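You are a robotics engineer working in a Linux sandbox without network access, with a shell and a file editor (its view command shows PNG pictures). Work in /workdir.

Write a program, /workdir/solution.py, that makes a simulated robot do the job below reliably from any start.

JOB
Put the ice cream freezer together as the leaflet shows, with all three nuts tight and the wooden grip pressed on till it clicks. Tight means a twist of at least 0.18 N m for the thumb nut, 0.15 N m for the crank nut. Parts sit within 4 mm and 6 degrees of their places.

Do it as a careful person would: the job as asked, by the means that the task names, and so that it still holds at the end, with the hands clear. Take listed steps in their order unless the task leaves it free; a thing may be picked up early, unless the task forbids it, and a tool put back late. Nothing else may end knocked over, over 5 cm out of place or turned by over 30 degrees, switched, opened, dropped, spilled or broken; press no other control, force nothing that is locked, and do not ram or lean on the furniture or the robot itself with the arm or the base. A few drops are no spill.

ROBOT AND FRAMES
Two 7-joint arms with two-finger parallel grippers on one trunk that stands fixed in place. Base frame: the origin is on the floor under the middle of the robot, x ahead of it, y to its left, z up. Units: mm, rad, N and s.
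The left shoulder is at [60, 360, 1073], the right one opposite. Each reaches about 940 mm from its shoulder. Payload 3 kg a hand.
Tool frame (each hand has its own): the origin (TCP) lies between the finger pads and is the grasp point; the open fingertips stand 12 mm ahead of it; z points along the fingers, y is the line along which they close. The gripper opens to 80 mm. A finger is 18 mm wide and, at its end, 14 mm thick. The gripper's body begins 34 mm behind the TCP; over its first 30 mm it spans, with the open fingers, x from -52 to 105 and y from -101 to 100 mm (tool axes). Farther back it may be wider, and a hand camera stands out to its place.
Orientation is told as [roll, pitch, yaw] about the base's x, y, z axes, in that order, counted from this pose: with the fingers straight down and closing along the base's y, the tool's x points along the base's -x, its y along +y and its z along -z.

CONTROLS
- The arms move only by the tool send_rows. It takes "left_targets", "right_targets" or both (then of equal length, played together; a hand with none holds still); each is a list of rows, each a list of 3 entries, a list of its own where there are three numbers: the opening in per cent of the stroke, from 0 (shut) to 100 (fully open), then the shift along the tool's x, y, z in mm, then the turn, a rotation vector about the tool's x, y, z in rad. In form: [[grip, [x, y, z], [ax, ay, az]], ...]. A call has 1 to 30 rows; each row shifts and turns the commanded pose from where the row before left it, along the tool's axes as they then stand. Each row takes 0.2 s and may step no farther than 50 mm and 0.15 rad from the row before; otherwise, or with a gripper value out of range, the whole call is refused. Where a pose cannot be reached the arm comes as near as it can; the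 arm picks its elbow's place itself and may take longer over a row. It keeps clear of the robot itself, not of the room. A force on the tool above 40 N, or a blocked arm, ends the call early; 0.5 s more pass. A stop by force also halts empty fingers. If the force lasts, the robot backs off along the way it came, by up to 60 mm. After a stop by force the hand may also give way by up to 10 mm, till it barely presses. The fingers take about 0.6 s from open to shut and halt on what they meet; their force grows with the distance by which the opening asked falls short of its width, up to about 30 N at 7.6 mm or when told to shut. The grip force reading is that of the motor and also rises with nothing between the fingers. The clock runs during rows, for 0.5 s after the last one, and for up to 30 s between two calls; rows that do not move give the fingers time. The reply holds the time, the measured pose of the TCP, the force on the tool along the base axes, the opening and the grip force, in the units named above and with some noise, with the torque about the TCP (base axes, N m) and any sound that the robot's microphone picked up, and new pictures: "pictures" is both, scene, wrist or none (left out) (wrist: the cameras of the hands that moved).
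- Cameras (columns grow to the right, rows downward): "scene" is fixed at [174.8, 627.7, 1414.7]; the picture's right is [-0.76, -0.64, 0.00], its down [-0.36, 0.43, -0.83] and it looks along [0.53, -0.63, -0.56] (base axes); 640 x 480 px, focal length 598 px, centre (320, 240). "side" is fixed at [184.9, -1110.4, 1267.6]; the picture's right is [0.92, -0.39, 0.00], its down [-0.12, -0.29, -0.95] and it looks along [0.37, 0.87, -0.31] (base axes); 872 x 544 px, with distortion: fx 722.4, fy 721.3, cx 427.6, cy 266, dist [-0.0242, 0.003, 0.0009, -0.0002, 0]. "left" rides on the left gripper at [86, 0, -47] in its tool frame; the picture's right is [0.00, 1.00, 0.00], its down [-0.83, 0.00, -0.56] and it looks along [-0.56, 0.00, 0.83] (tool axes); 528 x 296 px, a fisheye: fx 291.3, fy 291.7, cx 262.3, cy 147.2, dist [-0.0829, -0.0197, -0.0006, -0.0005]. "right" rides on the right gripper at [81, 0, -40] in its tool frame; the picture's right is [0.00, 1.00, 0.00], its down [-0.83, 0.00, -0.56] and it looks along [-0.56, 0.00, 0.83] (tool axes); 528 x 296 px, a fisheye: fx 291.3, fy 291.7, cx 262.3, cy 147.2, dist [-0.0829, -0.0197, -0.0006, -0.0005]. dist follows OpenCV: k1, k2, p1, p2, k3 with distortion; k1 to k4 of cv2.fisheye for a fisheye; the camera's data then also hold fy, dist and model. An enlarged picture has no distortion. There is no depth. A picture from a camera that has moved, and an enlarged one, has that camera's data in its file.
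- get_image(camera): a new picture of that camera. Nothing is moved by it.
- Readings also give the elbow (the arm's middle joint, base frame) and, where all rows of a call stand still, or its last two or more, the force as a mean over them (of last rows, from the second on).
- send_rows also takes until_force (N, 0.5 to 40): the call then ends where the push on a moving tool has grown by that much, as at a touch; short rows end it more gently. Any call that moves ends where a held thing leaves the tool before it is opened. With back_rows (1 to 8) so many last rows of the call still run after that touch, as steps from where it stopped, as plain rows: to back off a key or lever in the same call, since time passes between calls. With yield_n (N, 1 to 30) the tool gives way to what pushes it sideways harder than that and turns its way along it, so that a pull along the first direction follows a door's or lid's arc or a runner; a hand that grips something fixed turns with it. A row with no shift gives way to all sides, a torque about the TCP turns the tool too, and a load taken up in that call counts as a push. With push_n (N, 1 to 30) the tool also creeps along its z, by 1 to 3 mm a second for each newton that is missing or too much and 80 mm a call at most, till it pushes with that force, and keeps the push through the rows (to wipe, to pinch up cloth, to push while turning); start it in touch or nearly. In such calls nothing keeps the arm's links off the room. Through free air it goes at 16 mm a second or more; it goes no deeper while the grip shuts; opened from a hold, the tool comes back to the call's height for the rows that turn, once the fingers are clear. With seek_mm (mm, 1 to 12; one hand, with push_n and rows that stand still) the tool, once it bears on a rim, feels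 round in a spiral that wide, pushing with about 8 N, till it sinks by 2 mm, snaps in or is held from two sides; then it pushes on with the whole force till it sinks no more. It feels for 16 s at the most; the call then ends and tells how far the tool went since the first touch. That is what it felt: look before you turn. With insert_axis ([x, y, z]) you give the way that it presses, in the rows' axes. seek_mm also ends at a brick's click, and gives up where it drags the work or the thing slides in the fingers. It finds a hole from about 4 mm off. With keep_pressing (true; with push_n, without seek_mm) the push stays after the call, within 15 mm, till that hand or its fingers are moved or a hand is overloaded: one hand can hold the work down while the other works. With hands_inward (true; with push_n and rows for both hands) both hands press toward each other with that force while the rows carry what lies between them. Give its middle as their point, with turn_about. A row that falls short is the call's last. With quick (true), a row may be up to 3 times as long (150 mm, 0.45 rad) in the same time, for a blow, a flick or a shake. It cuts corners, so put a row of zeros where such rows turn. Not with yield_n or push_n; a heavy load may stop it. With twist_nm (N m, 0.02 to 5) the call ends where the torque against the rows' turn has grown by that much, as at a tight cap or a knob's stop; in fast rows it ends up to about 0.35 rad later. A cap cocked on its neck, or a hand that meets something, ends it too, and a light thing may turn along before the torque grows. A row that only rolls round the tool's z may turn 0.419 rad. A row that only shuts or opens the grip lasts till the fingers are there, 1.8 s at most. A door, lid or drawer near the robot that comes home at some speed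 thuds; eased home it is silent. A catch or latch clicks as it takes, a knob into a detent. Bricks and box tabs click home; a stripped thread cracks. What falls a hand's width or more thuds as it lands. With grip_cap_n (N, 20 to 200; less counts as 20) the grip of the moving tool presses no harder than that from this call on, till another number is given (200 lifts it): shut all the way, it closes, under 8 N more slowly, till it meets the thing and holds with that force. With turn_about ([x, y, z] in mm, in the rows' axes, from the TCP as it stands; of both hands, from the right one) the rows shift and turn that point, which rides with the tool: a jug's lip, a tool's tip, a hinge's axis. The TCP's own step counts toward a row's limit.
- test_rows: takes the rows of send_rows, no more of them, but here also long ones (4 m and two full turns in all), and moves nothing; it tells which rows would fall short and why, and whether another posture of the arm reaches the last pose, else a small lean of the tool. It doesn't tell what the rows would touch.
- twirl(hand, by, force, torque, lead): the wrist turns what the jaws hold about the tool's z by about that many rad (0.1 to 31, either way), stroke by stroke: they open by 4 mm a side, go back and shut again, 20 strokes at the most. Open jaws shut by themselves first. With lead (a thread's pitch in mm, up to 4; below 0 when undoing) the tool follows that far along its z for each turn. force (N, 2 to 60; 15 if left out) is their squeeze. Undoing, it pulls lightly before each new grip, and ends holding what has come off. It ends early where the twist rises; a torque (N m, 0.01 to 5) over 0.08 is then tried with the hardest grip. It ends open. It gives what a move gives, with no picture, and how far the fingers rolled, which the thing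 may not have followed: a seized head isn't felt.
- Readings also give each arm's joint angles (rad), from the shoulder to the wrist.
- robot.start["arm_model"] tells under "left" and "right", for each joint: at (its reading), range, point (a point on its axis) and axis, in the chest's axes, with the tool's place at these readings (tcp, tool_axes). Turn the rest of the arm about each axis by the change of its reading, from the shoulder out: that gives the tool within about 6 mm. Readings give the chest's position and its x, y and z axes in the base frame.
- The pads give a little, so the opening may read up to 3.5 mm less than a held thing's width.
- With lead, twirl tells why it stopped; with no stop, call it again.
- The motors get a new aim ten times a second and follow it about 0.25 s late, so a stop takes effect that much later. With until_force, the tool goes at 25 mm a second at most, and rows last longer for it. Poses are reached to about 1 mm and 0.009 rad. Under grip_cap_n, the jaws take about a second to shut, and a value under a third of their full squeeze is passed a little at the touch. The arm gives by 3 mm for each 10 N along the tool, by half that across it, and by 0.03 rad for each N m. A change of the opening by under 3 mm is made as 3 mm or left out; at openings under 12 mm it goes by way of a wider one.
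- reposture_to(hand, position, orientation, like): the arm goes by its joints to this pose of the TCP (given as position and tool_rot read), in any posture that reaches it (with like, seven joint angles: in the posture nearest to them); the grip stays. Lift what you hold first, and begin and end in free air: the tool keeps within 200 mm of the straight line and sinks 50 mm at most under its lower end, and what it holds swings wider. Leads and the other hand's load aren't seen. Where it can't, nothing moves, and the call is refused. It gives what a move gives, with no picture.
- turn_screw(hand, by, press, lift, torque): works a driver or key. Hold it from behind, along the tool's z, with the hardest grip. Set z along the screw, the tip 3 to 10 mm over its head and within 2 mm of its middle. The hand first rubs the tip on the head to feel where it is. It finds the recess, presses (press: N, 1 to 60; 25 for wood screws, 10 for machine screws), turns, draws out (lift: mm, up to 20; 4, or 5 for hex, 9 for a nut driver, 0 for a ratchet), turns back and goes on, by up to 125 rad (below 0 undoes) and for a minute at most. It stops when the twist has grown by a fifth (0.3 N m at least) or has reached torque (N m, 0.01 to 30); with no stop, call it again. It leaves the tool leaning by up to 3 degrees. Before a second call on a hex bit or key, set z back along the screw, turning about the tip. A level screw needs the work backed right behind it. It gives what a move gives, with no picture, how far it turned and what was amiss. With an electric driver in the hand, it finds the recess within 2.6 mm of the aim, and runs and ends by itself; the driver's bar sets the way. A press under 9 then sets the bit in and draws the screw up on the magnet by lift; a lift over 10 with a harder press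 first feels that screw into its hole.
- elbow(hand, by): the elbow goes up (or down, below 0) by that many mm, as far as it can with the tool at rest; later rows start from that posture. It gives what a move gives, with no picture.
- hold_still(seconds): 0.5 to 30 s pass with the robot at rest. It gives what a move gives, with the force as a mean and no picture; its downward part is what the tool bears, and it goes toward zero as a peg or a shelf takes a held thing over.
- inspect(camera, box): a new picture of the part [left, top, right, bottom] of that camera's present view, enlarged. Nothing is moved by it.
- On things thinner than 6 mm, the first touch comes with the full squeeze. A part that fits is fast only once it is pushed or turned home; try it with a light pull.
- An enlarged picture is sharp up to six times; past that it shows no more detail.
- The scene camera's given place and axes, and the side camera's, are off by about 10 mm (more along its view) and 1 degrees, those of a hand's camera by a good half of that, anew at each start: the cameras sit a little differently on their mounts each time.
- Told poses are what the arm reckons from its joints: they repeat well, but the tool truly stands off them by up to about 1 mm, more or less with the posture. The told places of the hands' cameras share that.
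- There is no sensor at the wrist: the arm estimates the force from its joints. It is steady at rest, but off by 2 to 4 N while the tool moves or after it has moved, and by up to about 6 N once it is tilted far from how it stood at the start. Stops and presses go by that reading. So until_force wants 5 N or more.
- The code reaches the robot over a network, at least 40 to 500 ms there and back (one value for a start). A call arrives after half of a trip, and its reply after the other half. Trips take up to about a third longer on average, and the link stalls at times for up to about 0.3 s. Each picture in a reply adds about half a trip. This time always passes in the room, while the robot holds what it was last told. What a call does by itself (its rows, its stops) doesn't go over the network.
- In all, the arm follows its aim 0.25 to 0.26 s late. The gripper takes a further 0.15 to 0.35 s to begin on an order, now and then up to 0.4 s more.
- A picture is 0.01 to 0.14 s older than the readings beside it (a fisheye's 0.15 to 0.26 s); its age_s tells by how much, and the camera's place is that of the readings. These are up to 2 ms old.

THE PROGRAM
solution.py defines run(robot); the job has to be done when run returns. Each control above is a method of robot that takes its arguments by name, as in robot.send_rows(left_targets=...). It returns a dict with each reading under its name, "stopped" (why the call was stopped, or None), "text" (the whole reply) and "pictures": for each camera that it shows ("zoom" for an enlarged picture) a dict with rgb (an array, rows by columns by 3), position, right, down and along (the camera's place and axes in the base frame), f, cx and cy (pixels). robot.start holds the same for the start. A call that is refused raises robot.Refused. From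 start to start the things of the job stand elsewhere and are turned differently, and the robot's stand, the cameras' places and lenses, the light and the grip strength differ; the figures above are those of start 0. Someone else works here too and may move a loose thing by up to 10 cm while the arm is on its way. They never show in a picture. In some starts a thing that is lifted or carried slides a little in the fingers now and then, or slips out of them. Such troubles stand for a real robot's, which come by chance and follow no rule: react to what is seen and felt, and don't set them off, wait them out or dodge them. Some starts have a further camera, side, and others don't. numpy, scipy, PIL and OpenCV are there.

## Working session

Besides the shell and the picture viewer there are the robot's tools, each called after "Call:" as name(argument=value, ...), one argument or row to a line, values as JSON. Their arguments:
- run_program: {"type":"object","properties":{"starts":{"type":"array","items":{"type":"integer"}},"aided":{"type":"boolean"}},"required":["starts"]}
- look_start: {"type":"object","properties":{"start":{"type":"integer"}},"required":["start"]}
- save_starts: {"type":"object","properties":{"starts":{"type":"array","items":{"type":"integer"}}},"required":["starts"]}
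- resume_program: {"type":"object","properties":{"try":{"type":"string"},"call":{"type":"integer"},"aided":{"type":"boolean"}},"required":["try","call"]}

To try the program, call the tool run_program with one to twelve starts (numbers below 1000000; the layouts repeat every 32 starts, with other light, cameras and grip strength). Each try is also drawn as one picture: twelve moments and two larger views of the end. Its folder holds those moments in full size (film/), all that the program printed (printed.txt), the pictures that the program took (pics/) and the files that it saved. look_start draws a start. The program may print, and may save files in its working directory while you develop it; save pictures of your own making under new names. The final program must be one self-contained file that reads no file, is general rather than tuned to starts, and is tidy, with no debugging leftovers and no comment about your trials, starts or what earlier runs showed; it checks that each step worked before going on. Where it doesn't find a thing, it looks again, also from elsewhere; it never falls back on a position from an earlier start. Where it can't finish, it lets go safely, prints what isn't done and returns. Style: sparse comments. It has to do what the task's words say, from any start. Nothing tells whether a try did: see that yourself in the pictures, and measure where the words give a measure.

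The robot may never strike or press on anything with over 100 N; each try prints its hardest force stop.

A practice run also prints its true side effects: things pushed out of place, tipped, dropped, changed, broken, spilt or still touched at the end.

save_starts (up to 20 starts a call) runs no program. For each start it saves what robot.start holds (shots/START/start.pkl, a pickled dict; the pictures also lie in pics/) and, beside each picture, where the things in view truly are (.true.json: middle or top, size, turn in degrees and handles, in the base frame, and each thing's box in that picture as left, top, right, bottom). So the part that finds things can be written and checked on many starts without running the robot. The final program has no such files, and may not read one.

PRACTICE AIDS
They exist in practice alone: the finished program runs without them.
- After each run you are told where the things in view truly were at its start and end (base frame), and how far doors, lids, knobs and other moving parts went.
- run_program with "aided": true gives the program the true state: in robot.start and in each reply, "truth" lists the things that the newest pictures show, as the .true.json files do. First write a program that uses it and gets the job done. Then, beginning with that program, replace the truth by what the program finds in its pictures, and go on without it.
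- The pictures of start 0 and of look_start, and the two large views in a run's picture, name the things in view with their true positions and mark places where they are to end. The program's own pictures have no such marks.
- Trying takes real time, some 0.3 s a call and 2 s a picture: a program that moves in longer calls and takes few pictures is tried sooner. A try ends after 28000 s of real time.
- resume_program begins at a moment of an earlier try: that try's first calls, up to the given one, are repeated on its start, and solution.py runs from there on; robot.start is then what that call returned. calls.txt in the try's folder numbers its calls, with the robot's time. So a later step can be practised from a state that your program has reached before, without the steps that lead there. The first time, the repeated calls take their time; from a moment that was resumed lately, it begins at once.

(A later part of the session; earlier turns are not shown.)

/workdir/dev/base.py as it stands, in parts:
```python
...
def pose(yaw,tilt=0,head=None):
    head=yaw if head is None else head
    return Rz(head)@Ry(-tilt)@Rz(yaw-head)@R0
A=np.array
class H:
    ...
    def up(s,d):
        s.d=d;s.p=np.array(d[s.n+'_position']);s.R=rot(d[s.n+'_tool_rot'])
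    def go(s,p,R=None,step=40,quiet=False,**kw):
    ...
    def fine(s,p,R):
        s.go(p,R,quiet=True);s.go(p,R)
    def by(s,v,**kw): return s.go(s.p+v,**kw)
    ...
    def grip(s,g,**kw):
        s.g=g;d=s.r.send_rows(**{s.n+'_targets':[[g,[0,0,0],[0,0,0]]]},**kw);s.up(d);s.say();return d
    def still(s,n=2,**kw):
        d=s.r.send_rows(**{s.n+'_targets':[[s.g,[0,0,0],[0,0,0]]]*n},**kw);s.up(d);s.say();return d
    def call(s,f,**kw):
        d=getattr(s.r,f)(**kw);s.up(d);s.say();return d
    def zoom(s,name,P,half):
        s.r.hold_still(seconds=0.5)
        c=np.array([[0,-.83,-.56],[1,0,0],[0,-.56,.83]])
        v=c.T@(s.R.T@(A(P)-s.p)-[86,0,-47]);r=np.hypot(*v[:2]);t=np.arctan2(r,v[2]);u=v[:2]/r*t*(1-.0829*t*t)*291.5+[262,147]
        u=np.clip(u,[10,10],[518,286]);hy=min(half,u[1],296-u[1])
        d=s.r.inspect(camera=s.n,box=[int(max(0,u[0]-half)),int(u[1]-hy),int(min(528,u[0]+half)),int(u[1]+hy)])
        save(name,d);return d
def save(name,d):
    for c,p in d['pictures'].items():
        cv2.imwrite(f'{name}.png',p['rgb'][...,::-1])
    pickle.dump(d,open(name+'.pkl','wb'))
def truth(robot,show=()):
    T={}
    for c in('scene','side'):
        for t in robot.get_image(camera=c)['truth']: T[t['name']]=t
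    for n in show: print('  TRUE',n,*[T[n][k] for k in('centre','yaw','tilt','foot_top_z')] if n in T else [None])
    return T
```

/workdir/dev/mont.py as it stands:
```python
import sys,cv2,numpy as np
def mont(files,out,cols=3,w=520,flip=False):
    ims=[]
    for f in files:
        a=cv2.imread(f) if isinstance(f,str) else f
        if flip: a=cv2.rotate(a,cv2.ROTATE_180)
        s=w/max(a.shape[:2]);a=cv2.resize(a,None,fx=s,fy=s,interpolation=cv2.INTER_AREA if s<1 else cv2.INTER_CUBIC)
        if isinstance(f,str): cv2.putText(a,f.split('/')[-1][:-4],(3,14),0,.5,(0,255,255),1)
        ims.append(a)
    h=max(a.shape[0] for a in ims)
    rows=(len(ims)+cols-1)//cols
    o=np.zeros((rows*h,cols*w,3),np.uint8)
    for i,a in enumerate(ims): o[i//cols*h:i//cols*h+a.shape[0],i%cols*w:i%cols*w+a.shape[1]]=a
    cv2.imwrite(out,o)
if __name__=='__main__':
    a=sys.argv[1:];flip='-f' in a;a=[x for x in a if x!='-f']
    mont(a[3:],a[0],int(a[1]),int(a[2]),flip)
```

View /tmp/m1.png

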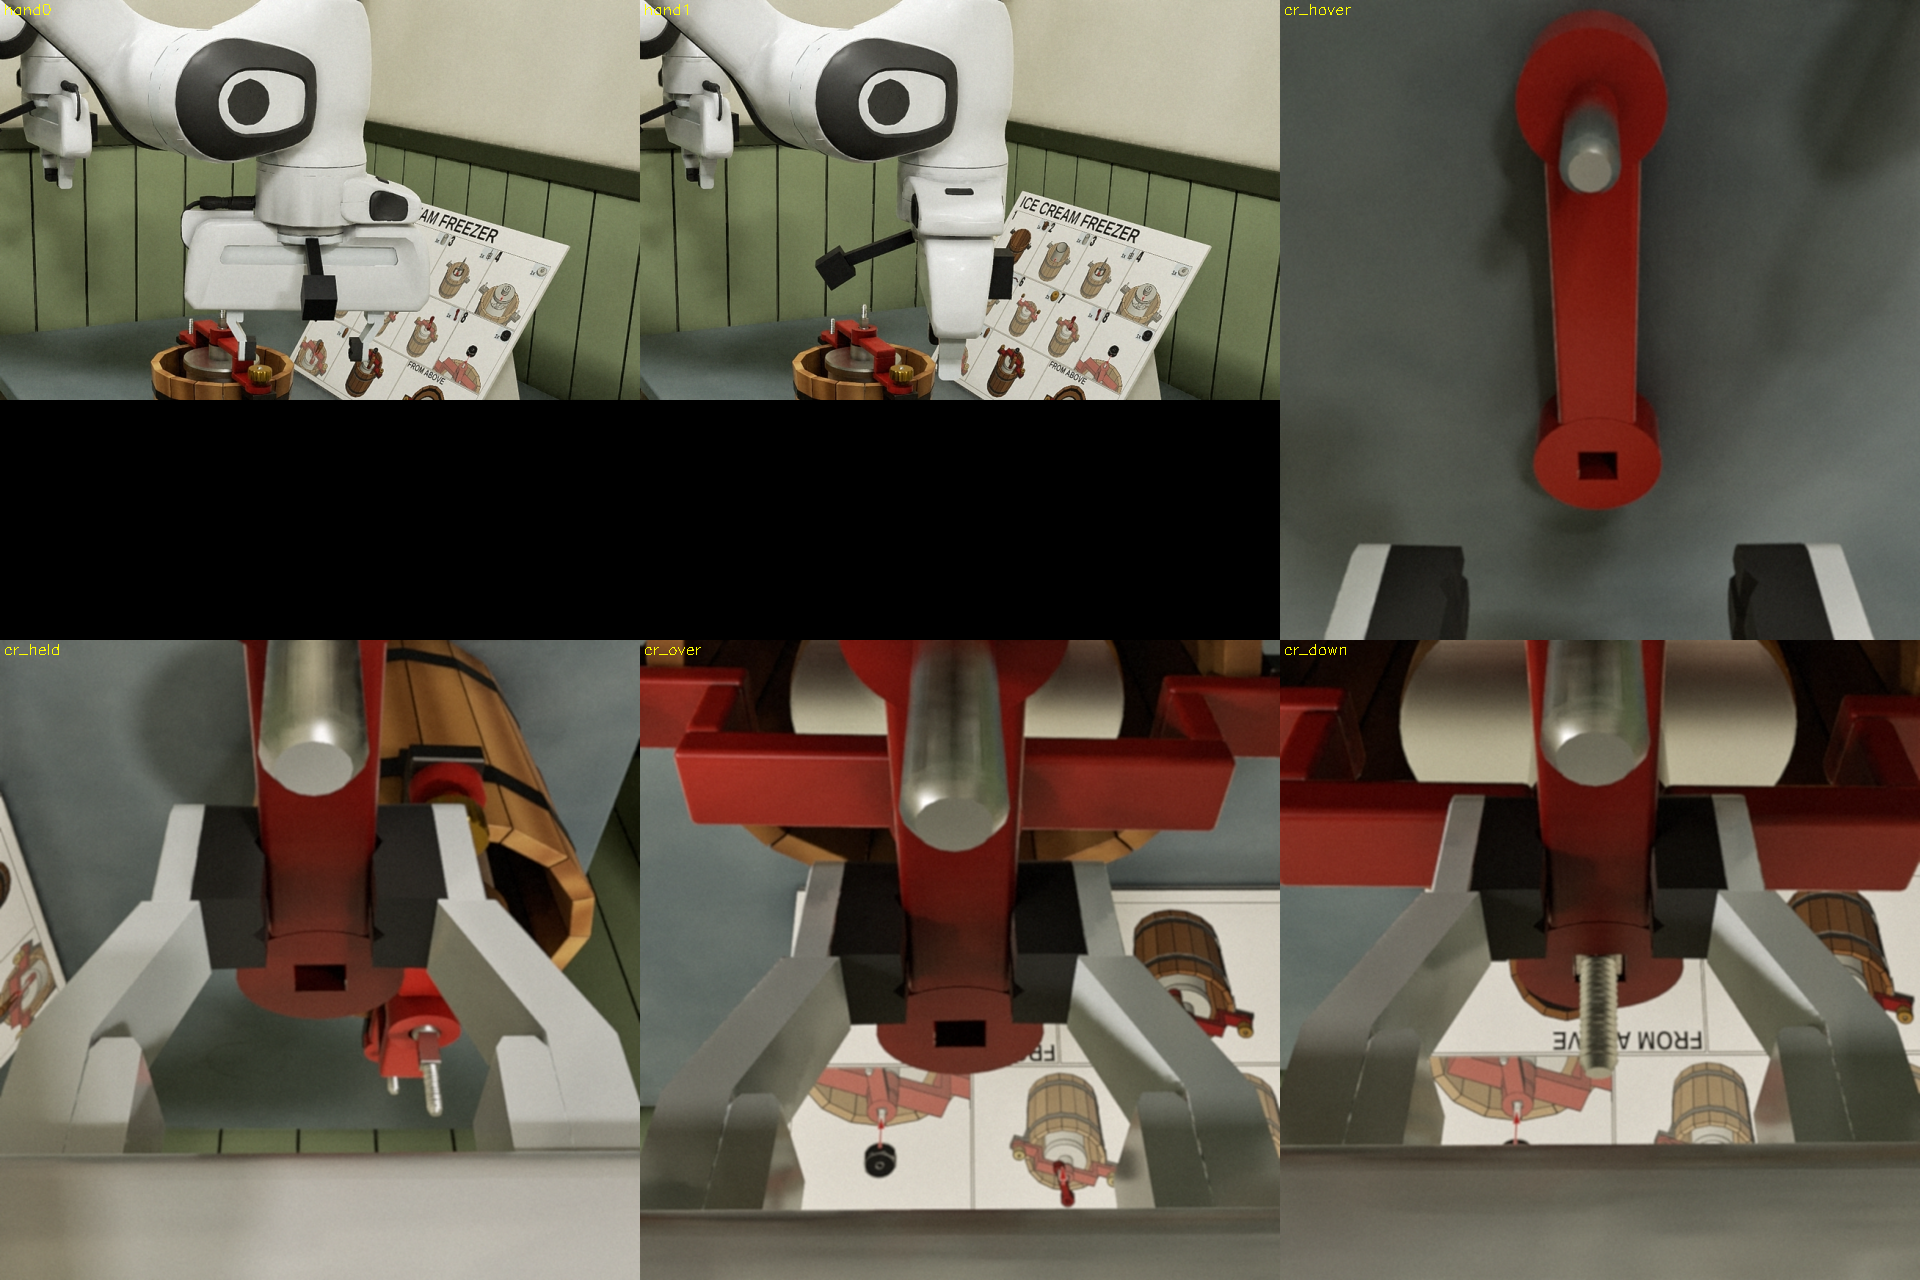

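```bash
cd /workdir; cat dev/base.py > solution.py; cat >> solution.py <<'EOF'
Z=[0,0,0]
def run(robot):
    L=H(robot,'left');R=H(robot,'right')
    R.grip(40);R.by([0,0,80]);R.g=60
    T=truth(robot,['crank arm'])
    n=A(T['crank nut']['centre']);n[2]=740;Q=pose(0.5)
    R.go(n+[0,0,260],Q);R.fine(n+[0,0,70],Q);R.zoom('cn_hover',n,80);R.go(n+[0,0,17],Q,until_force=8);R.grip(0);R.by([0,0,240])
    c=A([698.3,1.9,0]);Q=pose(0.5)
    R.fine(c+[0,0,972],Q);R.zoom('cn_over',c+[0,0,950],80)
    R.go(c+[0,0,945],Q,until_force=6);R.still();R.zoom('cn_down',c+[0,0,950],80)
    truth(robot,['crank nut','crank arm','dasher'])
    o=48
    for k in range(3):
        robot.send_rows(right_targets=[[0,Z,Z]]+[[0,Z,[0,0,.4]]]*5+[[o,Z,Z],[o,[0,0,.32],Z]]+[[o,Z,[0,0,-.4]]]*5)
        truth(robot,['crank nut','crank arm'])
    R.g=o;R.still();R.by([0,0,80])
    for head,t in((0,.8),(.5,.8),(.5,1.1),(0,1.1)):
        p=c+[-80,0,935];Q=pose(head,t);rv=Rot.from_matrix(R.R.T@Q).as_rotvec()
        print(head,t,robot.test_rows(right_targets=[[50,(R.R.T@(p-R.p)).tolist(),rv.tolist()]])['text'][:400])
EOF
```

```text
(no output)
```

Call:
resume_program(
  try="015_start0",
  call=204,
  aided=true,
)

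```text
start 0: the program ran to its end; ended at 308 s after 37 calls; force stops 0; side effects: none; picture: runs/016_start0/film.png
truly, at the start (base frame, mm): freezer tub middle [783.0, 31.0, 820.0], turned -91.0 degrees; cream can middle [790.0, 232.0, 799.0], turned -93.0 degrees; dasher middle [628.0, 168.0, 831.0], turned -90.0 degrees; can lid middle [793.0, 349.0, 754.0], turned -67.0 degrees; bridge middle [799.0, -265.0, 761.0], turned -90.0 degrees; crank arm middle [748.0, -231.0, 759.0], turned -89.0 degrees; thumb nut middle [616.0, -165.0, 748.0], turned 25.0 degrees; thumb nut middle [580.0, -217.0, 748.0], turned -18.0 degrees; crank nut middle [610.0, -341.0, 748.0], turned 4.0 degrees; wooden grip middle [682.0, -305.0, 762.0], turned -26.0 degrees
truly, at the end (base frame, mm): freezer tub middle [699.0, 1.0, 820.0], turned -91.0 degrees; cream can middle [698.0, 2.0, 819.0], turned -93.0 degrees; dasher middle [698.0, 2.0, 854.0], turned 23.0 degrees; can lid middle [698.0, 2.0, 884.0], turned -68.0 degrees; bridge middle [698.0, 2.0, 896.0], turned -92.0 degrees; crank arm middle [714.0, -36.0, 933.0], turned -67.0 degrees; thumb nut middle [616.0, -165.0, 748.0], turned 25.0 degrees; thumb nut middle [697.0, -101.0, 892.0], turned -27.0 degrees; crank nut middle [698.0, 2.0, 944.0], turned 19.0 degrees; wooden grip middle [682.0, -305.0, 762.0], turned -26.0 degrees; leaflet middle [1049.0, 109.0, 873.0], turned -90.0 degrees
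r 271.8 [673.3, 1.9, 931.1] [0.0, -0.012, -0.004] F [-0.6, -0.1, -1.1] M [-0.11, -0.18, 0.06] o 32.4 0.0  []
r 272.8 [674.0, 1.0, 1007.8] [0.004, -0.003, -0.005] F [-0.6, 0.1, -2.2] M [0.03, -0.11, -0.19] o 32.4 0.0  []
  TRUE crank arm [658.0, 2.0, 933.0] -180.0 7 [907.0, 958.0]
r 275.4 [611.5, -341.2, 1001.8] [0.0, 0.0, 0.505] F [-0.4, 0.3, -2.0] M [-0.07, -0.05, 0.02] o 48.3 0.1  []
r 277.9 [610.3, -341.1, 809.8] [0.0, -0.005, 0.494] F [-0.1, -0.3, -1.5] M [0.0, -0.16, -0.04] o 48.3 0.1  []
r 281.8 [609.7, -341.0, 756.5] [-0.002, 0.003, 0.503] F [0.7, -0.5, -2.5] M [0.0, -0.06, -0.02] o 48.3 0.1  []
r 283.6 [609.6, -341.4, 756.5] [0.0, 0.005, 0.503] F [0.1, -0.6, -1.9] M [0.03, -0.13, -0.09] o 29.1 30.4  []
r 285.4 [608.2, -340.5, 996.5] [0.0, 0.005, 0.503] F [-1.5, -1.0, -2.1] M [0.05, -0.24, -0.12] o 29.1 30.4  []
r 288.6 [698.8, 2.2, 972.0] [0.0, 0.0, 0.501] F [-0.6, -0.7, -1.7] M [-0.02, -0.23, -0.07] o 29.1 29.9  []
r 291.5 [698.7, 2.4, 952.5] [-0.002, -0.002, 0.501] F [-1.1, -1.0, -1.4] M [0.02, -0.31, -0.08] o 29.1 30.2 stopped in row 1 (right hand): the force on the tool changed []
r 292.5 [698.7, 2.5, 952.5] [-0.002, -0.002, 0.501] F [-1.0, -0.8, -1.6] M [0.02, -0.3, -0.09] o 29.1 29.4  []
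  TRUE crank nut [698.0, 3.0, 944.0] 4.0 0 [936.0, 952.0]
  TRUE crank arm [658.0, 3.0, 933.0] -180.0 7 [908.0, 958.0]
  TRUE dasher [699.0, 2.0, 854.0] -90.0 0 [763.0, 945.0]
  TRUE crank nut [698.0, 2.0, 944.0] -111.0 0 [936.0, 952.0]
  TRUE crank arm [710.0, 41.0, 933.0] 73.0 7 [908.0, 958.0]
  TRUE crank nut [699.0, 2.0, 944.0] 134.0 0 [936.0, 952.0]
  TRUE crank arm [740.0, 1.0, 933.0] 0.0 7 [908.0, 958.0]
  TRUE crank nut [698.0, 2.0, 944.0] 19.0 0 [936.0, 952.0]
  TRUE crank arm [714.0, -36.0, 933.0] -67.0 7 [908.0, 958.0]
r 306.5 [698.4, 2.3, 951.6] [-0.003, -0.003, 0.497] F [-1.2, -0.7, -0.7] M [0.02, -0.16, -0.08] o 38.4 0.0  []
r 307.5 [698.3, 2.0, 1031.6] [-0.002, -0.005, 0.496] F [-0.5, -0.1, -1.0] M [-0.09, -0.05, -0.24] o 38.4 0.0  []
0 0.8 every row is in reach
0.5 0.8 every row is in reach
0.5 1.1 every row is in reach
0 1.1 every row is in reach
```

```bash
cd /workdir; sed -n '205,232p' runs/016_start0/calls.txt | tr '\n' ';'; cat dev/base.py > solution.py; cat >> solution.py <<'EOF'
Z=[0,0,0]
def run(robot):
    L=H(robot,'left');R=H(robot,'right')
    R.grip(50);R.by([0,0,80]);c=A([698.5,2.2,0])
    R.g=38;Q=pose(0.2,.85);p=c+[-80,0,921]
    R.go(p-70*Q[:,2],Q);R.fine(p-40*Q[:,2],Q);R.zoom('fork0',p,110);R.go(p,Q,until_force=8);print(R.d['right_joint angles'])
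    truth(robot,['crank nut','crank arm'])
    L.g=o=48;y0=-np.pi+.6
    L.go([650,200,1050],pose(-1.5));L.go(c+[0,0,1030],pose(y0));L.fine(c+[0,0,990],pose(y0));L.zoom('stroke0',c+[0,0,950],110);L.go(c+[0,0,952.5],pose(y0),until_force=8)
    save('two',robot.inspect(camera='side',box=[380,200,640,400]))
    for k in range(4):
        d=L.call('send_rows',left_targets=[[0,Z,Z]]+[[0,Z,[0,0,.4]]]*3);L.g=o
        d=L.call('send_rows',left_targets=[[o,Z,Z],[o,[0,0,.19],Z]]+[[o,Z,[0,0,-.4]]]*3)
        truth(robot,['crank nut','crank arm'])
EOF
```

```text
205 271.8 s send_rows;206 272.8 s send_rows;207 272.9 s get_image;208 273.0 s get_image;209 275.4 s send_rows;210 277.1 s send_rows;211 277.9 s send_rows;212 278.9 s hold_still;213 279.0 s inspect;214 281.8 s send_rows;215 283.6 s send_rows;216 285.4 s send_rows;217 287.8 s send_rows;218 288.6 s send_rows;219 289.6 s hold_still;220 289.7 s inspect;221 291.5 s send_rows;222 292.5 s send_rows;223 293.6 s hold_still;224 293.6 s inspect;225 293.8 s get_image;226 293.9 s get_image;227 297.3 s send_rows;228 297.4 s get_image;229 297.5 s get_image;230 301.3 s send_rows;231 301.4 s get_image;232 301.5 s get_image;
```

Call:
resume_program(
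  try="016_start0",
  call=226,
  aided=true,
)

```text
start 0: the program ran to its end; ended at 332 s after 34 calls; force stops 0; side effects: ic crank is still touched; picture: runs/017_start0/film.png
truly, at the start (base frame, mm): freezer tub middle [783.0, 31.0, 820.0], turned -91.0 degrees; cream can middle [790.0, 232.0, 799.0], turned -93.0 degrees; dasher middle [628.0, 168.0, 831.0], turned -90.0 degrees; can lid middle [793.0, 349.0, 754.0], turned -67.0 degrees; bridge middle [799.0, -265.0, 761.0], turned -90.0 degrees; crank arm middle [748.0, -231.0, 759.0], turned -89.0 degrees; thumb nut middle [616.0, -165.0, 748.0], turned 25.0 degrees; thumb nut middle [580.0, -217.0, 748.0], turned -18.0 degrees; crank nut middle [610.0, -341.0, 748.0], turned 4.0 degrees; wooden grip middle [682.0, -305.0, 762.0], turned -26.0 degrees
truly, at the end (base frame, mm): freezer tub middle [699.0, 1.0, 820.0], turned -91.0 degrees; cream can middle [698.0, 2.0, 819.0], turned -93.0 degrees; dasher middle [699.0, 3.0, 854.0], turned -92.0 degrees; can lid middle [698.0, 3.0, 884.0], turned -68.0 degrees; bridge middle [698.0, 2.0, 896.0], turned -91.0 degrees; crank arm middle [658.0, 4.0, 933.0], turned 178.0 degrees; thumb nut middle [616.0, -165.0, 748.0], turned 25.0 degrees; thumb nut middle [697.0, -101.0, 892.0], turned -27.0 degrees; crank nut middle [699.0, 3.0, 943.0], turned 92.0 degrees; wooden grip middle [682.0, -305.0, 762.0], turned -26.0 degrees; leaflet middle [1049.0, 109.0, 873.0], turned -90.0 degrees
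r 295.1 [698.0, 1.9, 952.6] [-0.002, -0.002, 0.501] F [-1.5, -1.1, -2.1] M [0.01, -0.31, -0.05] o 39.9 0.0  []
r 296.1 [698.2, 2.1, 1032.1] [0.0, 0.0, 0.501] F [-0.5, -0.4, -0.9] M [-0.05, -0.22, -0.03] o 39.9 0.0  []
r 299.1 [566.8, -8.5, 967.3] [-0.005, -0.853, 0.203] F [-0.8, 0.5, -1.6] M [-0.07, -0.19, -0.29] o 30.0 0.1  []
r 300.8 [589.4, -3.8, 948.3] [0.005, -0.85, 0.196] F [-0.3, -0.1, -2.3] M [-0.05, -0.44, -0.28] o 30.0 0.1  []
r 304.2 [617.7, 1.9, 920.0] [-0.009, -0.854, 0.204] F [-0.2, 0.3, -1.1] M [-0.07, -0.25, -0.19] o 30.0 0.1  []
[1.471, 0.728, -0.955, 2.21, -0.258, -0.295, 0.96]
  TRUE crank nut [698.0, 2.0, 944.0] 4.0 0 [936.0, 952.0]
  TRUE crank arm [658.0, 2.0, 933.0] -180.0 7 [908.0, 958.0]
l 307.2 [649.7, 199.7, 1049.5] [0.0, -0.003, -1.501] F [-1.1, -1.1, -0.4] M [0.2, 0.06, 0.04] o 37.8 0.1  []
l 309.4 [699.0, 3.1, 1029.4] [-0.007, -0.001, -2.541] F [-0.9, -1.4, 1.6] M [0.22, -0.03, 0.03] o 37.8 0.0  []
l 311.1 [698.5, 2.4, 990.2] [0.002, -0.002, -2.539] F [0.1, -2.1, 3.5] M [0.35, 0.07, 0.0] o 37.8 0.1  []
l 314.4 [698.7, 2.2, 952.7] [0.002, 0.009, -2.539] F [-0.8, -3.0, 2.2] M [0.38, 0.13, 0.09] o 37.8 0.0  []
l 316.3 [698.6, 2.1, 952.4] [-0.003, 0.005, 2.534] F [-1.0, -1.7, 0.6] M [0.0, 0.12, 0.13] o 29.1 30.2  []
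l 318.1 [699.0, 3.0, 952.6] [0.0, 0.009, -2.54] F [0.9, -3.4, 2.3] M [0.32, 0.18, 0.02] o 38.1 0.0  []
  TRUE crank nut [698.0, 3.0, 944.0] -64.0 0 [936.0, 952.0]
  TRUE crank arm [657.0, 4.0, 933.0] 179.0 7 [908.0, 958.0]
l 320.3 [698.5, 2.2, 951.9] [-0.003, 0.007, 2.538] F [-0.4, -1.5, 0.6] M [0.03, 0.11, 0.02] o 28.8 30.1  []
l 322.2 [698.9, 2.3, 952.5] [0.002, 0.003, -2.541] F [0.1, -1.1, -0.6] M [0.04, 0.07, 0.03] o 39.0 0.1  []
  TRUE crank nut [698.0, 3.0, 944.0] -132.0 0 [936.0, 952.0]
  TRUE crank arm [658.0, 4.0, 933.0] 179.0 7 [908.0, 958.0]
l 325.0 [698.4, 2.2, 952.0] [-0.004, 0.0, 2.539] F [0.6, -2.6, 0.4] M [0.18, 0.18, 0.08] o 28.5 29.9  []
l 327.6 [699.0, 2.2, 951.6] [0.002, 0.009, -2.547] F [-0.2, -2.3, 0.8] M [0.32, 0.02, 0.08] o 38.7 0.0  []
  TRUE crank nut [699.0, 3.0, 944.0] 160.0 1 [936.0, 952.0]
  TRUE crank arm [658.0, 4.0, 933.0] 178.0 7 [908.0, 959.0]
l 329.6 [698.8, 2.1, 951.6] [-0.005, 0.002, 2.538] F [-0.5, -1.8, 1.4] M [0.12, -0.08, 0.06] o 29.1 29.8  []
l 331.6 [699.2, 2.4, 951.9] [0.0, 0.002, -2.533] F [-0.4, -3.0, 2.0] M [0.34, -0.03, 0.09] o 39.0 0.0  []
  TRUE crank nut [699.0, 3.0, 943.0] 92.0 0 [935.0, 952.0]
  TRUE crank arm [658.0, 4.0, 933.0] 178.0 7 [908.0, 958.0]
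```

```bash
cd /workdir/runs/017_start0; python3 ../../dev/mont.py /tmp/m1.png 3 600 two.png fork0.png stroke0.png ../016_start0/cn_hover.png ../016_start0/cn_over.png ../016_start0/cn_down.png; tail -2 calls.txt
```

```text
259 331.6 s get_image
260 331.7 s get_image
```

View /tmp/m1.png

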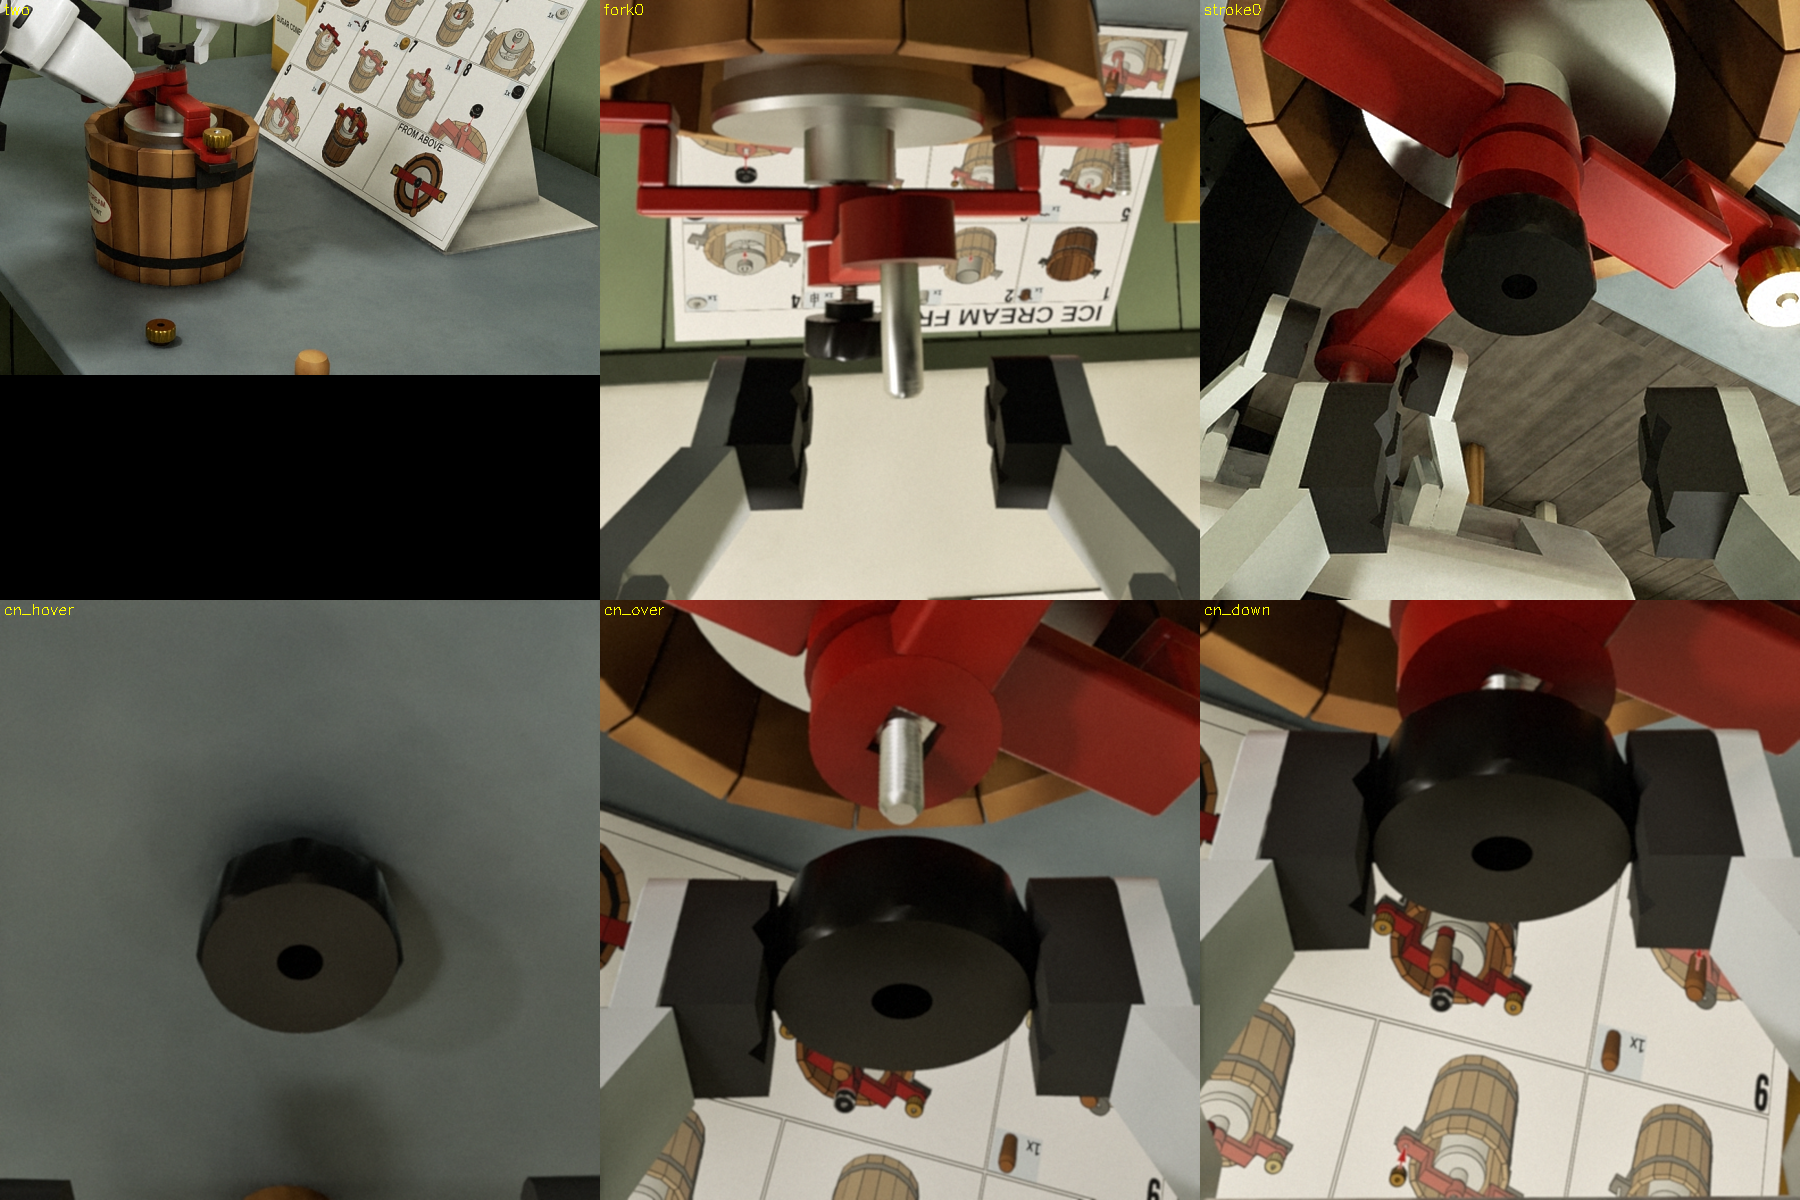

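```bash
cd /workdir; cat dev/base.py > solution.py; cat >> solution.py <<'EOF'
Z=[0,0,0]
def run(robot):
    L=H(robot,'left');R=H(robot,'right');c=A([698.8,2.4,0]);L.g=o=48;R.g=38
    L.go(c+[0,0,951.7],pose(-np.pi+.8));hit=0
    for k in range(28):
        d=robot.send_rows(left_targets=[[0,Z,Z]]+[[0,Z,[0,0,.4]]]*4,twist_nm=.35);L.up(d);m=d['left_moment'][2];f=d['right_contact_force']
        e=robot.send_rows(left_targets=[[o,Z,Z]]);L.up(e)
        T=truth(robot) if k>15 or k%5==0 else None
        print(k,bool(d['stopped']),round(d['left_tool_rot'][2],2),m,e['left_moment'][2],f,e['right_contact_force'],*([T['crank nut']['yaw'],T['crank nut']['foot_top_z'],T['crank arm']['yaw'],T['crank arm']['tilt'],T['freezer tub']['centre']] if T else []),[l for l in d['text'].split('\n') if 'sound' in l or 'heard' in l])
        hit+=bool(d['stopped'])
        if hit>=5: break
        Q=pose(-np.pi+.8);rv=Rot.from_matrix(L.R.T@Q).as_rotvec();n=int(np.ceil(abs(rv[2])/.4));t=c+[0,0,max(946.5,951.7-.255*(k+1))]
        d=robot.send_rows(left_targets=[[o,(L.R.T@(t-L.p)).tolist(),Z]]+[[o,Z,[0,0,rv[2]/n]]]*n)
    L.by([0,0,80]);R.by(-40*R.R[:,2]);R.zoom('fork1',c+[-40,0,930],90)
    truth(robot,['crank nut','crank arm','dasher'])
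EOF
```

```text
(no output)
```

Call:
resume_program(
  try="017_start0",
  call=260,
  aided=true,
)

```text
start 0: the program ran to its end; ended at 468 s after 117 calls; force stops 0; side effects: none; picture: runs/018_start0/film.png
truly, at the start (base frame, mm): freezer tub middle [783.0, 31.0, 820.0], turned -91.0 degrees; cream can middle [790.0, 232.0, 799.0], turned -93.0 degrees; dasher middle [628.0, 168.0, 831.0], turned -90.0 degrees; can lid middle [793.0, 349.0, 754.0], turned -67.0 degrees; bridge middle [799.0, -265.0, 761.0], turned -90.0 degrees; crank arm middle [748.0, -231.0, 759.0], turned -89.0 degrees; thumb nut middle [616.0, -165.0, 748.0], turned 25.0 degrees; thumb nut middle [580.0, -217.0, 748.0], turned -18.0 degrees; crank nut middle [610.0, -341.0, 748.0], turned 4.0 degrees; wooden grip middle [682.0, -305.0, 762.0], turned -26.0 degrees
truly, at the end (base frame, mm): freezer tub middle [698.0, 1.0, 820.0], turned -91.0 degrees; cream can middle [698.0, 1.0, 819.0], turned -92.0 degrees; dasher middle [699.0, 1.0, 854.0], turned -106.0 degrees; can lid middle [698.0, 2.0, 884.0], turned -69.0 degrees; bridge middle [698.0, 2.0, 896.0], turned -91.0 degrees; crank arm middle [660.0, 8.0, 937.0], turned 170.0 degrees; thumb nut middle [616.0, -165.0, 748.0], turned 25.0 degrees; thumb nut middle [696.0, -101.0, 892.0], turned -27.0 degrees; crank nut middle [699.0, 2.0, 938.0], turned 145.0 degrees; wooden grip middle [682.0, -305.0, 762.0], turned -26.0 degrees; leaflet middle [1049.0, 109.0, 873.0], turned -90.0 degrees
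9 0.07 [0.1, 2.6, -1.6] [0.1, 2.2, -1.4] []
5 False 2.34 0.15 0.12 [-0.7, 1.9, -1.5] [-0.4, 1.7, -1.6] -95.0 [934.0, 950.0] 177.0 7 [699.0, 1.0, 820.0] []
6 False 2.34 0.01 0.0 [-0.8, 2.2, -1.9] [-0.7, 2.0, -1.9] []
7 False 2.34 0.03 -0.01 [-0.2, 2.0, -2.0] [-0.1, 1.8, -1.9] []
8 False 2.34 0.06 0.04 [-0.5, 0.1, -1.0] [-0.3, -0.1, -1.2] []
9 False 2.34 0.09 0.1 [-0.3, 0.9, -1.9] [-0.2, 1.0, -1.9] []
10 False 2.34 0.11 0.11 [0.2, 1.1, -1.7] [0.3, 0.8, -1.7] 169.0 [933.0, 949.0] 178.0 7 [699.0, 1.0, 820.0] []
11 False 2.34 0.16 0.15 [-0.2, 1.2, -1.8] [0.2, 0.8, -1.7] []
12 False 2.34 0.07 0.06 [1.2, 1.2, -1.6] [1.5, 1.0, -1.4] []
13 False 2.33 -0.01 -0.02 [1.2, 1.1, -1.6] [1.5, 0.8, -1.5] []
14 False 2.34 0.04 0.02 [1.1, 0.7, -1.7] [1.2, 0.4, -1.7] []
15 False 2.34 0.11 0.13 [1.3, 0.5, -1.7] [1.2, 0.3, -1.7] 73.0 [931.0, 948.0] 177.0 5 [699.0, 1.0, 820.0] []
16 False 2.34 0.07 0.07 [0.3, 0.4, -1.6] [0.4, 0.2, -1.6] -18.0 [931.0, 947.0] 178.0 4 [699.0, 1.0, 820.0] []
17 False 2.34 0.15 0.16 [-0.3, 0.1, -2.0] [-0.4, 0.1, -2.0] -109.0 [931.0, 947.0] 177.0 3 [699.0, 1.0, 820.0] []
18 False 2.34 0.01 0.04 [-0.2, 0.0, -1.9] [-0.4, -0.1, -2.0] 160.0 [931.0, 947.0] 177.0 2 [699.0, 1.0, 820.0] []
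19 False 2.34 0.15 0.08 [-0.5, 0.1, -2.6] [-0.6, 0.2, -2.6] 68.0 [930.0, 947.0] 178.0 1 [699.0, 1.0, 820.0] []
20 False 2.34 0.06 0.07 [-1.0, 0.7, -2.2] [-0.7, 0.3, -2.1] -23.0 [930.0, 946.0] 178.0 0 [699.0, 1.0, 820.0] []
21 False 2.34 0.3 0.12 [-0.5, 2.8, -2.8] [-0.5, 0.5, -2.7] -114.0 [930.0, 946.0] 178.0 0 [699.0, 1.0, 820.0] []
22 True 2.81 0.09 0.14 [-1.1, -0.1, -2.5] [-1.2, 0.2, -2.1] -178.0 [930.0, 946.0] 180.0 0 [699.0, 1.0, 820.0] []
23 True -2.77 -0.13 0.13 [-0.8, -1.9, -2.5] [-0.3, 1.5, -2.1] 155.0 [930.0, 946.0] 178.0 0 [699.0, 1.0, 820.0] []
24 True -2.93 -0.11 0.14 [0.0, -2.7, -3.1] [-0.4, 0.8, -2.1] 145.0 [930.0, 946.0] 176.0 0 [699.0, 1.0, 820.0] []
25 True -2.74 -0.07 0.16 [-0.1, -3.1, -3.4] [0.2, 1.0, -2.6] 139.0 [930.0, 946.0] 173.0 0 [698.0, 1.0, 820.0] []
26 True -2.79 -0.17 0.11 [-0.1, -5.4, -2.3] [-0.2, -0.1, -2.5] 145.0 [930.0, 946.0] 170.0 0 [698.0, 1.0, 820.0] []
l 465.4 [697.8, 0.8, 1027.5] [0.01, 0.008, -2.784] F [0.3, -0.8, 3.4] M [0.2, 0.17, 0.14] o 39.0 0.0  []
r 466.1 [585.5, 9.1, 946.4] [-0.003, -0.855, 0.219] F [-0.3, 0.0, -1.8] M [0.09, -0.3, -0.21] o 30.0 0.1  []
  TRUE crank nut [699.0, 2.0, 938.0] 145.0 0 [930.0, 946.0]
  TRUE crank arm [660.0, 8.0, 937.0] 170.0 0 [918.0, 956.0]
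  TRUE dasher [699.0, 1.0, 854.0] -106.0 0 [763.0, 945.0]
```

```bash
cd /workdir; tail -1 runs/018_start0/calls.txt; cat dev/base.py > solution.py; cat >> solution.py <<'EOF'
Z=[0,0,0]
def run(robot):
    L=H(robot,'left');R=H(robot,'right')
    L.go([620,300,1050],pose(-1.5));R.go([560,-100,1030],pose(.3));R.g=60
    T=truth(robot,['crank arm'])
    n=A(T['wooden grip']['centre']);n[2]=740;Q=pose(0.3)
    R.go(n+[0,0,260],Q);R.fine(n+[0,0,90],Q);R.zoom('g_hover',n+[0,0,20],80);R.go(n+[0,0,33],Q,until_force=8);R.grip(0);R.by([0,0,240])
    a=np.radians(T['crank arm']['yaw']);p=A(T['crank arm']['centre'])+41*A([np.cos(a),np.sin(a),0]);p[2]=0
    R.fine(p+[0,0,1002],Q);R.zoom('g_over',p+[0,0,965],80)
    d=R.go(p+[0,0,955],Q,until_force=6);R.still();R.zoom('g_down',p+[0,0,950],80)
    truth(robot,['wooden grip','crank arm'])
    for k in range(6):
        d=R.call('send_rows',right_targets=[[0,[0,0,1],Z]]*2+[[0,Z,Z]]*2)
        print([k for k in d if k not in robot.start])
        truth(robot,['wooden grip','crank arm'])
        if d['right_contact_force'][2]>28: break
    R.zoom('g_home',p+[0,0,950],80)
    for k in range(6):
        d=R.call('send_rows',right_targets=[[0,[0,0,-1],Z]]*2+[[0,Z,Z]]*2)
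        if d['right_contact_force'][2]<-6: break
    truth(robot,['wooden grip','crank arm','freezer tub'])
    R.grip(60);R.by([0,0,80]);R.zoom('g_end',p+[0,0,950],80)
    truth(robot,['wooden grip','crank arm','freezer tub'])
EOF
```

```text
377 467.5 s get_image
```

Call:
resume_program(
  try="018_start0",
  call=377,
  aided=true,
)

```text
start 0: the program ran to its end; ended at 516 s after 56 calls; force stops 0; side effects: none; picture: runs/019_start0/film.png
truly, at the start (base frame, mm): freezer tub middle [783.0, 31.0, 820.0], turned -91.0 degrees; cream can middle [790.0, 232.0, 799.0], turned -93.0 degrees; dasher middle [628.0, 168.0, 831.0], turned -90.0 degrees; can lid middle [793.0, 349.0, 754.0], turned -67.0 degrees; bridge middle [799.0, -265.0, 761.0], turned -90.0 degrees; crank arm middle [748.0, -231.0, 759.0], turned -89.0 degrees; thumb nut middle [616.0, -165.0, 748.0], turned 25.0 degrees; thumb nut middle [580.0, -217.0, 748.0], turned -18.0 degrees; crank nut middle [610.0, -341.0, 748.0], turned 4.0 degrees; wooden grip middle [682.0, -305.0, 762.0], turned -26.0 degrees
truly, at the end (base frame, mm): freezer tub middle [698.0, 1.0, 820.0], turned -91.0 degrees; cream can middle [699.0, 1.0, 819.0], turned -92.0 degrees; dasher middle [699.0, 1.0, 854.0], turned -107.0 degrees; can lid middle [699.0, 1.0, 884.0], turned -69.0 degrees; bridge middle [698.0, 1.0, 896.0], turned -91.0 degrees; crank arm middle [660.0, 8.0, 937.0], turned 169.0 degrees; thumb nut middle [616.0, -165.0, 748.0], turned 25.0 degrees; thumb nut middle [696.0, -101.0, 892.0], turned -27.0 degrees; crank nut middle [699.0, 1.0, 938.0], turned 144.0 degrees; wooden grip middle [620.0, 15.0, 953.0], turned -26.0 degrees
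[0.0, -0.006, 0.296] F [-3.3, -0.7, 9.2] M [0.0, -0.16, 0.03] o 26.1 29.7  []
['left_mean force', 'right_mean force', "right joints allow a turn about the tool's z of"]
  TRUE wooden grip [620.0, 16.0, 953.0] -26.0 0 [931.0, 975.0]
  TRUE crank arm [660.0, 9.0, 937.0] 169.0 0 [917.0, 956.0]
r 499.4 [619.8, 16.3, 964.0] [0.002, -0.007, 0.297] F [-4.0, -0.7, 12.4] M [0.02, -0.14, 0.03] o 26.1 30.3  []
['left_mean force', 'right_mean force', "right joints allow a turn about the tool's z of"]
  TRUE wooden grip [620.0, 17.0, 953.0] -26.0 0 [930.0, 975.0]
  TRUE crank arm [660.0, 9.0, 937.0] 169.0 1 [917.0, 956.0]
r 501.0 [619.7, 16.8, 963.7] [0.002, -0.007, 0.297] F [-4.4, -0.4, 14.1] M [0.02, -0.14, 0.03] o 26.1 29.2  []
['left_mean force', 'right_mean force', "right joints allow a turn about the tool's z of"]
  TRUE wooden grip [620.0, 17.0, 952.0] -26.0 0 [930.0, 974.0]
  TRUE crank arm [660.0, 9.0, 937.0] 169.0 1 [917.0, 956.0]
r 502.6 [619.6, 17.0, 961.3] [0.004, -0.009, 0.3] F [-4.9, -1.6, 13.2] M [0.13, -0.23, 0.09] o 26.1 30.0  []
['left_mean force', 'right_mean force', "right joints allow a turn about the tool's z of"]
  TRUE wooden grip [619.0, 17.0, 952.0] -26.0 0 [930.0, 974.0]
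  TRUE crank arm [659.0, 9.0, 937.0] 169.0 1 [917.0, 957.0]
r 505.4 [620.0, 16.7, 961.4] [0.002, -0.007, 0.3] F [-4.6, -1.7, 9.8] M [0.14, -0.25, 0.1] o 26.1 30.1  []
r 506.8 [619.8, 16.4, 961.7] [0.002, -0.005, 0.3] F [-3.7, -1.6, 6.5] M [0.15, -0.28, 0.11] o 26.1 29.8  []
r 508.3 [619.7, 15.9, 961.9] [0.002, -0.005, 0.299] F [-2.9, -1.5, 3.1] M [0.16, -0.28, 0.1] o 26.1 29.6  []
r 509.7 [619.9, 15.7, 961.9] [0.0, -0.004, 0.299] F [-1.7, -1.3, 0.0] M [0.1, -0.26, 0.07] o 26.1 29.9  []
r 511.0 [620.0, 15.6, 961.9] [0.0, -0.002, 0.298] F [-1.1, -1.3, -2.2] M [0.12, -0.26, 0.08] o 26.1 29.8  []
r 512.4 [620.0, 15.5, 964.1] [0.0, 0.0, 0.298] F [-0.6, -0.5, -2.3] M [-0.01, -0.11, 0.03] o 26.1 29.6  []
  TRUE wooden grip [620.0, 16.0, 955.0] -26.0 0 [933.0, 977.0]
  TRUE crank arm [660.0, 8.0, 937.0] 169.0 1 [917.0, 957.0]
  TRUE freezer tub [698.0, 1.0, 820.0] -91.0 0 [740.0, 901.0]
r 513.8 [620.0, 15.5, 964.1] [0.0, 0.0, 0.298] F [-0.7, -0.5, -2.0] M [0.0, -0.09, 0.04] o 48.0 0.1  []
r 514.8 [620.8, 14.5, 1045.1] [-0.002, -0.002, 0.298] F [-0.5, -0.3, -1.9] M [-0.04, -0.19, -0.06] o 48.0 0.0  []
  TRUE wooden grip [620.0, 15.0, 953.0] -26.0 1 [931.0, 975.0]
  TRUE crank arm [660.0, 8.0, 937.0] 169.0 1 [917.0, 956.0]
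  TRUE freezer tub [698.0, 1.0, 820.0] -91.0 0 [740.0, 901.0]
```

```bash
cd /workdir/runs/019_start0; grep -v "^\['left_mean" printed.txt | cut -c1-330 | head -34; python3 ../../dev/mont.py /tmp/m1.png 3 520 g_hover.png g_over.png g_down.png g_home.png g_end.png ../018_start0/fork1.png; sed -n '385,410p' calls.txt | tr '\n' ';'
```

```text
l 470.2 [620.2, 299.9, 1049.9] [0.002, 0.0, -1.499] F [0.7, -2.4, 1.4] M [0.3, 0.16, 0.01] o 39.0 0.1  []
r 472.3 [559.4, -100.7, 1030.5] [0.0, -0.002, 0.3] F [-0.5, -0.7, -1.3] M [-0.14, -0.11, 0.04] o 30.0 0.0  []
  TRUE crank arm [660.0, 8.0, 937.0] 170.0 0 [918.0, 956.0]
r 474.5 [682.8, -304.3, 999.0] [0.003, 0.0, 0.303] F [-0.9, 0.3, -1.4] M [-0.06, -0.34, -0.15] o 48.0 0.0  []
r 476.9 [682.0, -305.1, 828.8] [0.0, 0.0, 0.302] F [0.2, -0.6, -0.7] M [-0.12, -0.19, -0.1] o 48.0 0.1  []
r 480.9 [681.4, -304.6, 774.2] [-0.002, 0.007, 0.293] F [-0.8, -0.4, -1.8] M [-0.07, -0.19, 0.03] o 48.0 0.1  []
r 482.1 [681.8, -305.1, 773.7] [-0.002, 0.007, 0.293] F [-0.9, -1.0, -1.6] M [-0.04, -0.2, -0.02] o 26.1 30.0  []
r 483.9 [680.5, -305.4, 1013.1] [-0.002, 0.009, 0.293] F [-0.4, -2.1, -1.4] M [0.12, -0.1, -0.03] o 26.1 29.3  []
r 487.2 [618.8, 15.3, 1002.5] [-0.002, 0.0, 0.297] F [0.2, -0.7, -2.2] M [-0.15, -0.24, -0.03] o 26.1 29.9  []
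r 490.8 [619.6, 15.0, 964.7] [-0.002, 0.0, 0.297] F [-0.8, -0.7, -1.2] M [-0.05, -0.24, 0.04] o 26.1 29.7 stopped in row 2 (right hand): the force on the tool changed []
r 491.8 [619.6, 15.0, 964.7] [-0.002, 0.0, 0.297] F [-0.8, -0.5, -1.4] M [-0.06, -0.26, 0.03] o 26.1 30.0  []
  TRUE wooden grip [620.0, 15.0, 953.0] -26.0 0 [931.0, 975.0]
  TRUE crank arm [660.0, 8.0, 937.0] 170.0 0 [918.0, 956.0]
r 494.6 [619.5, 15.4, 964.5] [-0.002, -0.001, 0.297] F [-1.6, -0.6, 1.7] M [-0.06, -0.24, 0.03] o 26.1 29.9  []
  TRUE wooden grip [620.0, 16.0, 953.0] -26.0 0 [931.0, 975.0]
  TRUE crank arm [660.0, 8.0, 937.0] 170.0 0 [917.0, 956.0]
r 496.2 [620.1, 15.7, 964.4] [-0.002, -0.004, 0.296] F [-2.5, -0.6, 6.0] M [-0.03, -0.17, 0.04] o 26.1 30.8  []
  TRUE wooden grip [620.0, 16.0, 953.0] -26.0 0 [931.0, 975.0]
  TRUE crank arm [660.0, 8.0, 937.0] 169.0 0 [918.0, 956.0]
r 497.8 [620.0, 16.2, 964.3] [0.0, -0.006, 0.296] F [-3.3, -0.7, 9.2] M [0.0, -0.16, 0.03] o 26.1 29.7  []
  TRUE wooden grip [620.0, 16.0, 953.0] -26.0 0 [931.0, 975.0]
  TRUE crank arm [660.0, 9.0, 937.0] 169.0 0 [917.0, 956.0]
r 499.4 [619.8, 16.3, 964.0] [0.002, -0.007, 0.297] F [-4.0, -0.7, 12.4] M [0.02, -0.14, 0.03] o 26.1 30.3  []
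  TRUE wooden grip [620.0, 17.0, 953.0] -26.0 0 [930.0, 975.0]
  TRUE crank arm [660.0, 9.0, 937.0] 169.0 1 [917.0, 956.0]
r 501.0 [619.7, 16.8, 963.7] [0.002, -0.007, 0.297] F [-4.4, -0.4, 14.1] M [0.02, -0.14, 0.03] o 26.1 29.2  []
  TRUE wooden grip [620.0, 17.0, 952.0] -26.0 0 [930.0, 974.0]
  TRUE crank arm [660.0, 9.0, 937.0] 169.0 1 [917.0, 956.0]
r 502.6 [619.6, 17.0, 961.3] [0.004, -0.009, 0.3] F [-4.9, -1.6, 13.2] M [0.13, -0.23, 0.09] o 26.1 30.0  []
  TRUE wooden grip [619.0, 17.0, 952.0] -26.0 0 [930.0, 974.0]
  TRUE crank arm [659.0, 9.0, 937.0] 169.0 1 [917.0, 957.0]
r 505.4 [620.0, 16.7, 961.4] [0.002, -0.007, 0.3] F [-4.6, -1.7, 9.8] M [0.14, -0.25, 0.1] o 26.1 30.1  []
r 506.8 [619.8, 16.4, 961.7] [0.002, -0.005, 0.3] F [-3.7, -1.6, 6.5] M [0.15, -0.28, 0.11] o 26.1 29.8  []
r 508.3 [619.7, 15.9, 961.9] [0.002, -0.005, 0.299] F [-2.9, -1.5, 3.1] M [0.16, -0.28, 0.1] o 26.1 29.6  []
385 477.9 s hold_still;386 478.0 s inspect;387 480.9 s send_rows;388 482.1 s send_rows;389 483.9 s send_rows;390 486.2 s send_rows;391 487.2 s send_rows;392 488.2 s hold_still;393 488.3 s inspect;394 490.8 s send_rows;395 491.8 s send_rows;396 492.9 s hold_still;397 492.9 s inspect;398 493.0 s get_image;399 493.1 s get_image;400 494.6 s send_rows;401 494.6 s get_image;402 494.8 s get_image;403 496.2 s send_rows;404 496.3 s get_image;405 496.4 s get_image;406 497.8 s send_rows;407 497.9 s get_image;408 498.0 s get_image;409 499.4 s send_rows;410 499.5 s get_image;
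```

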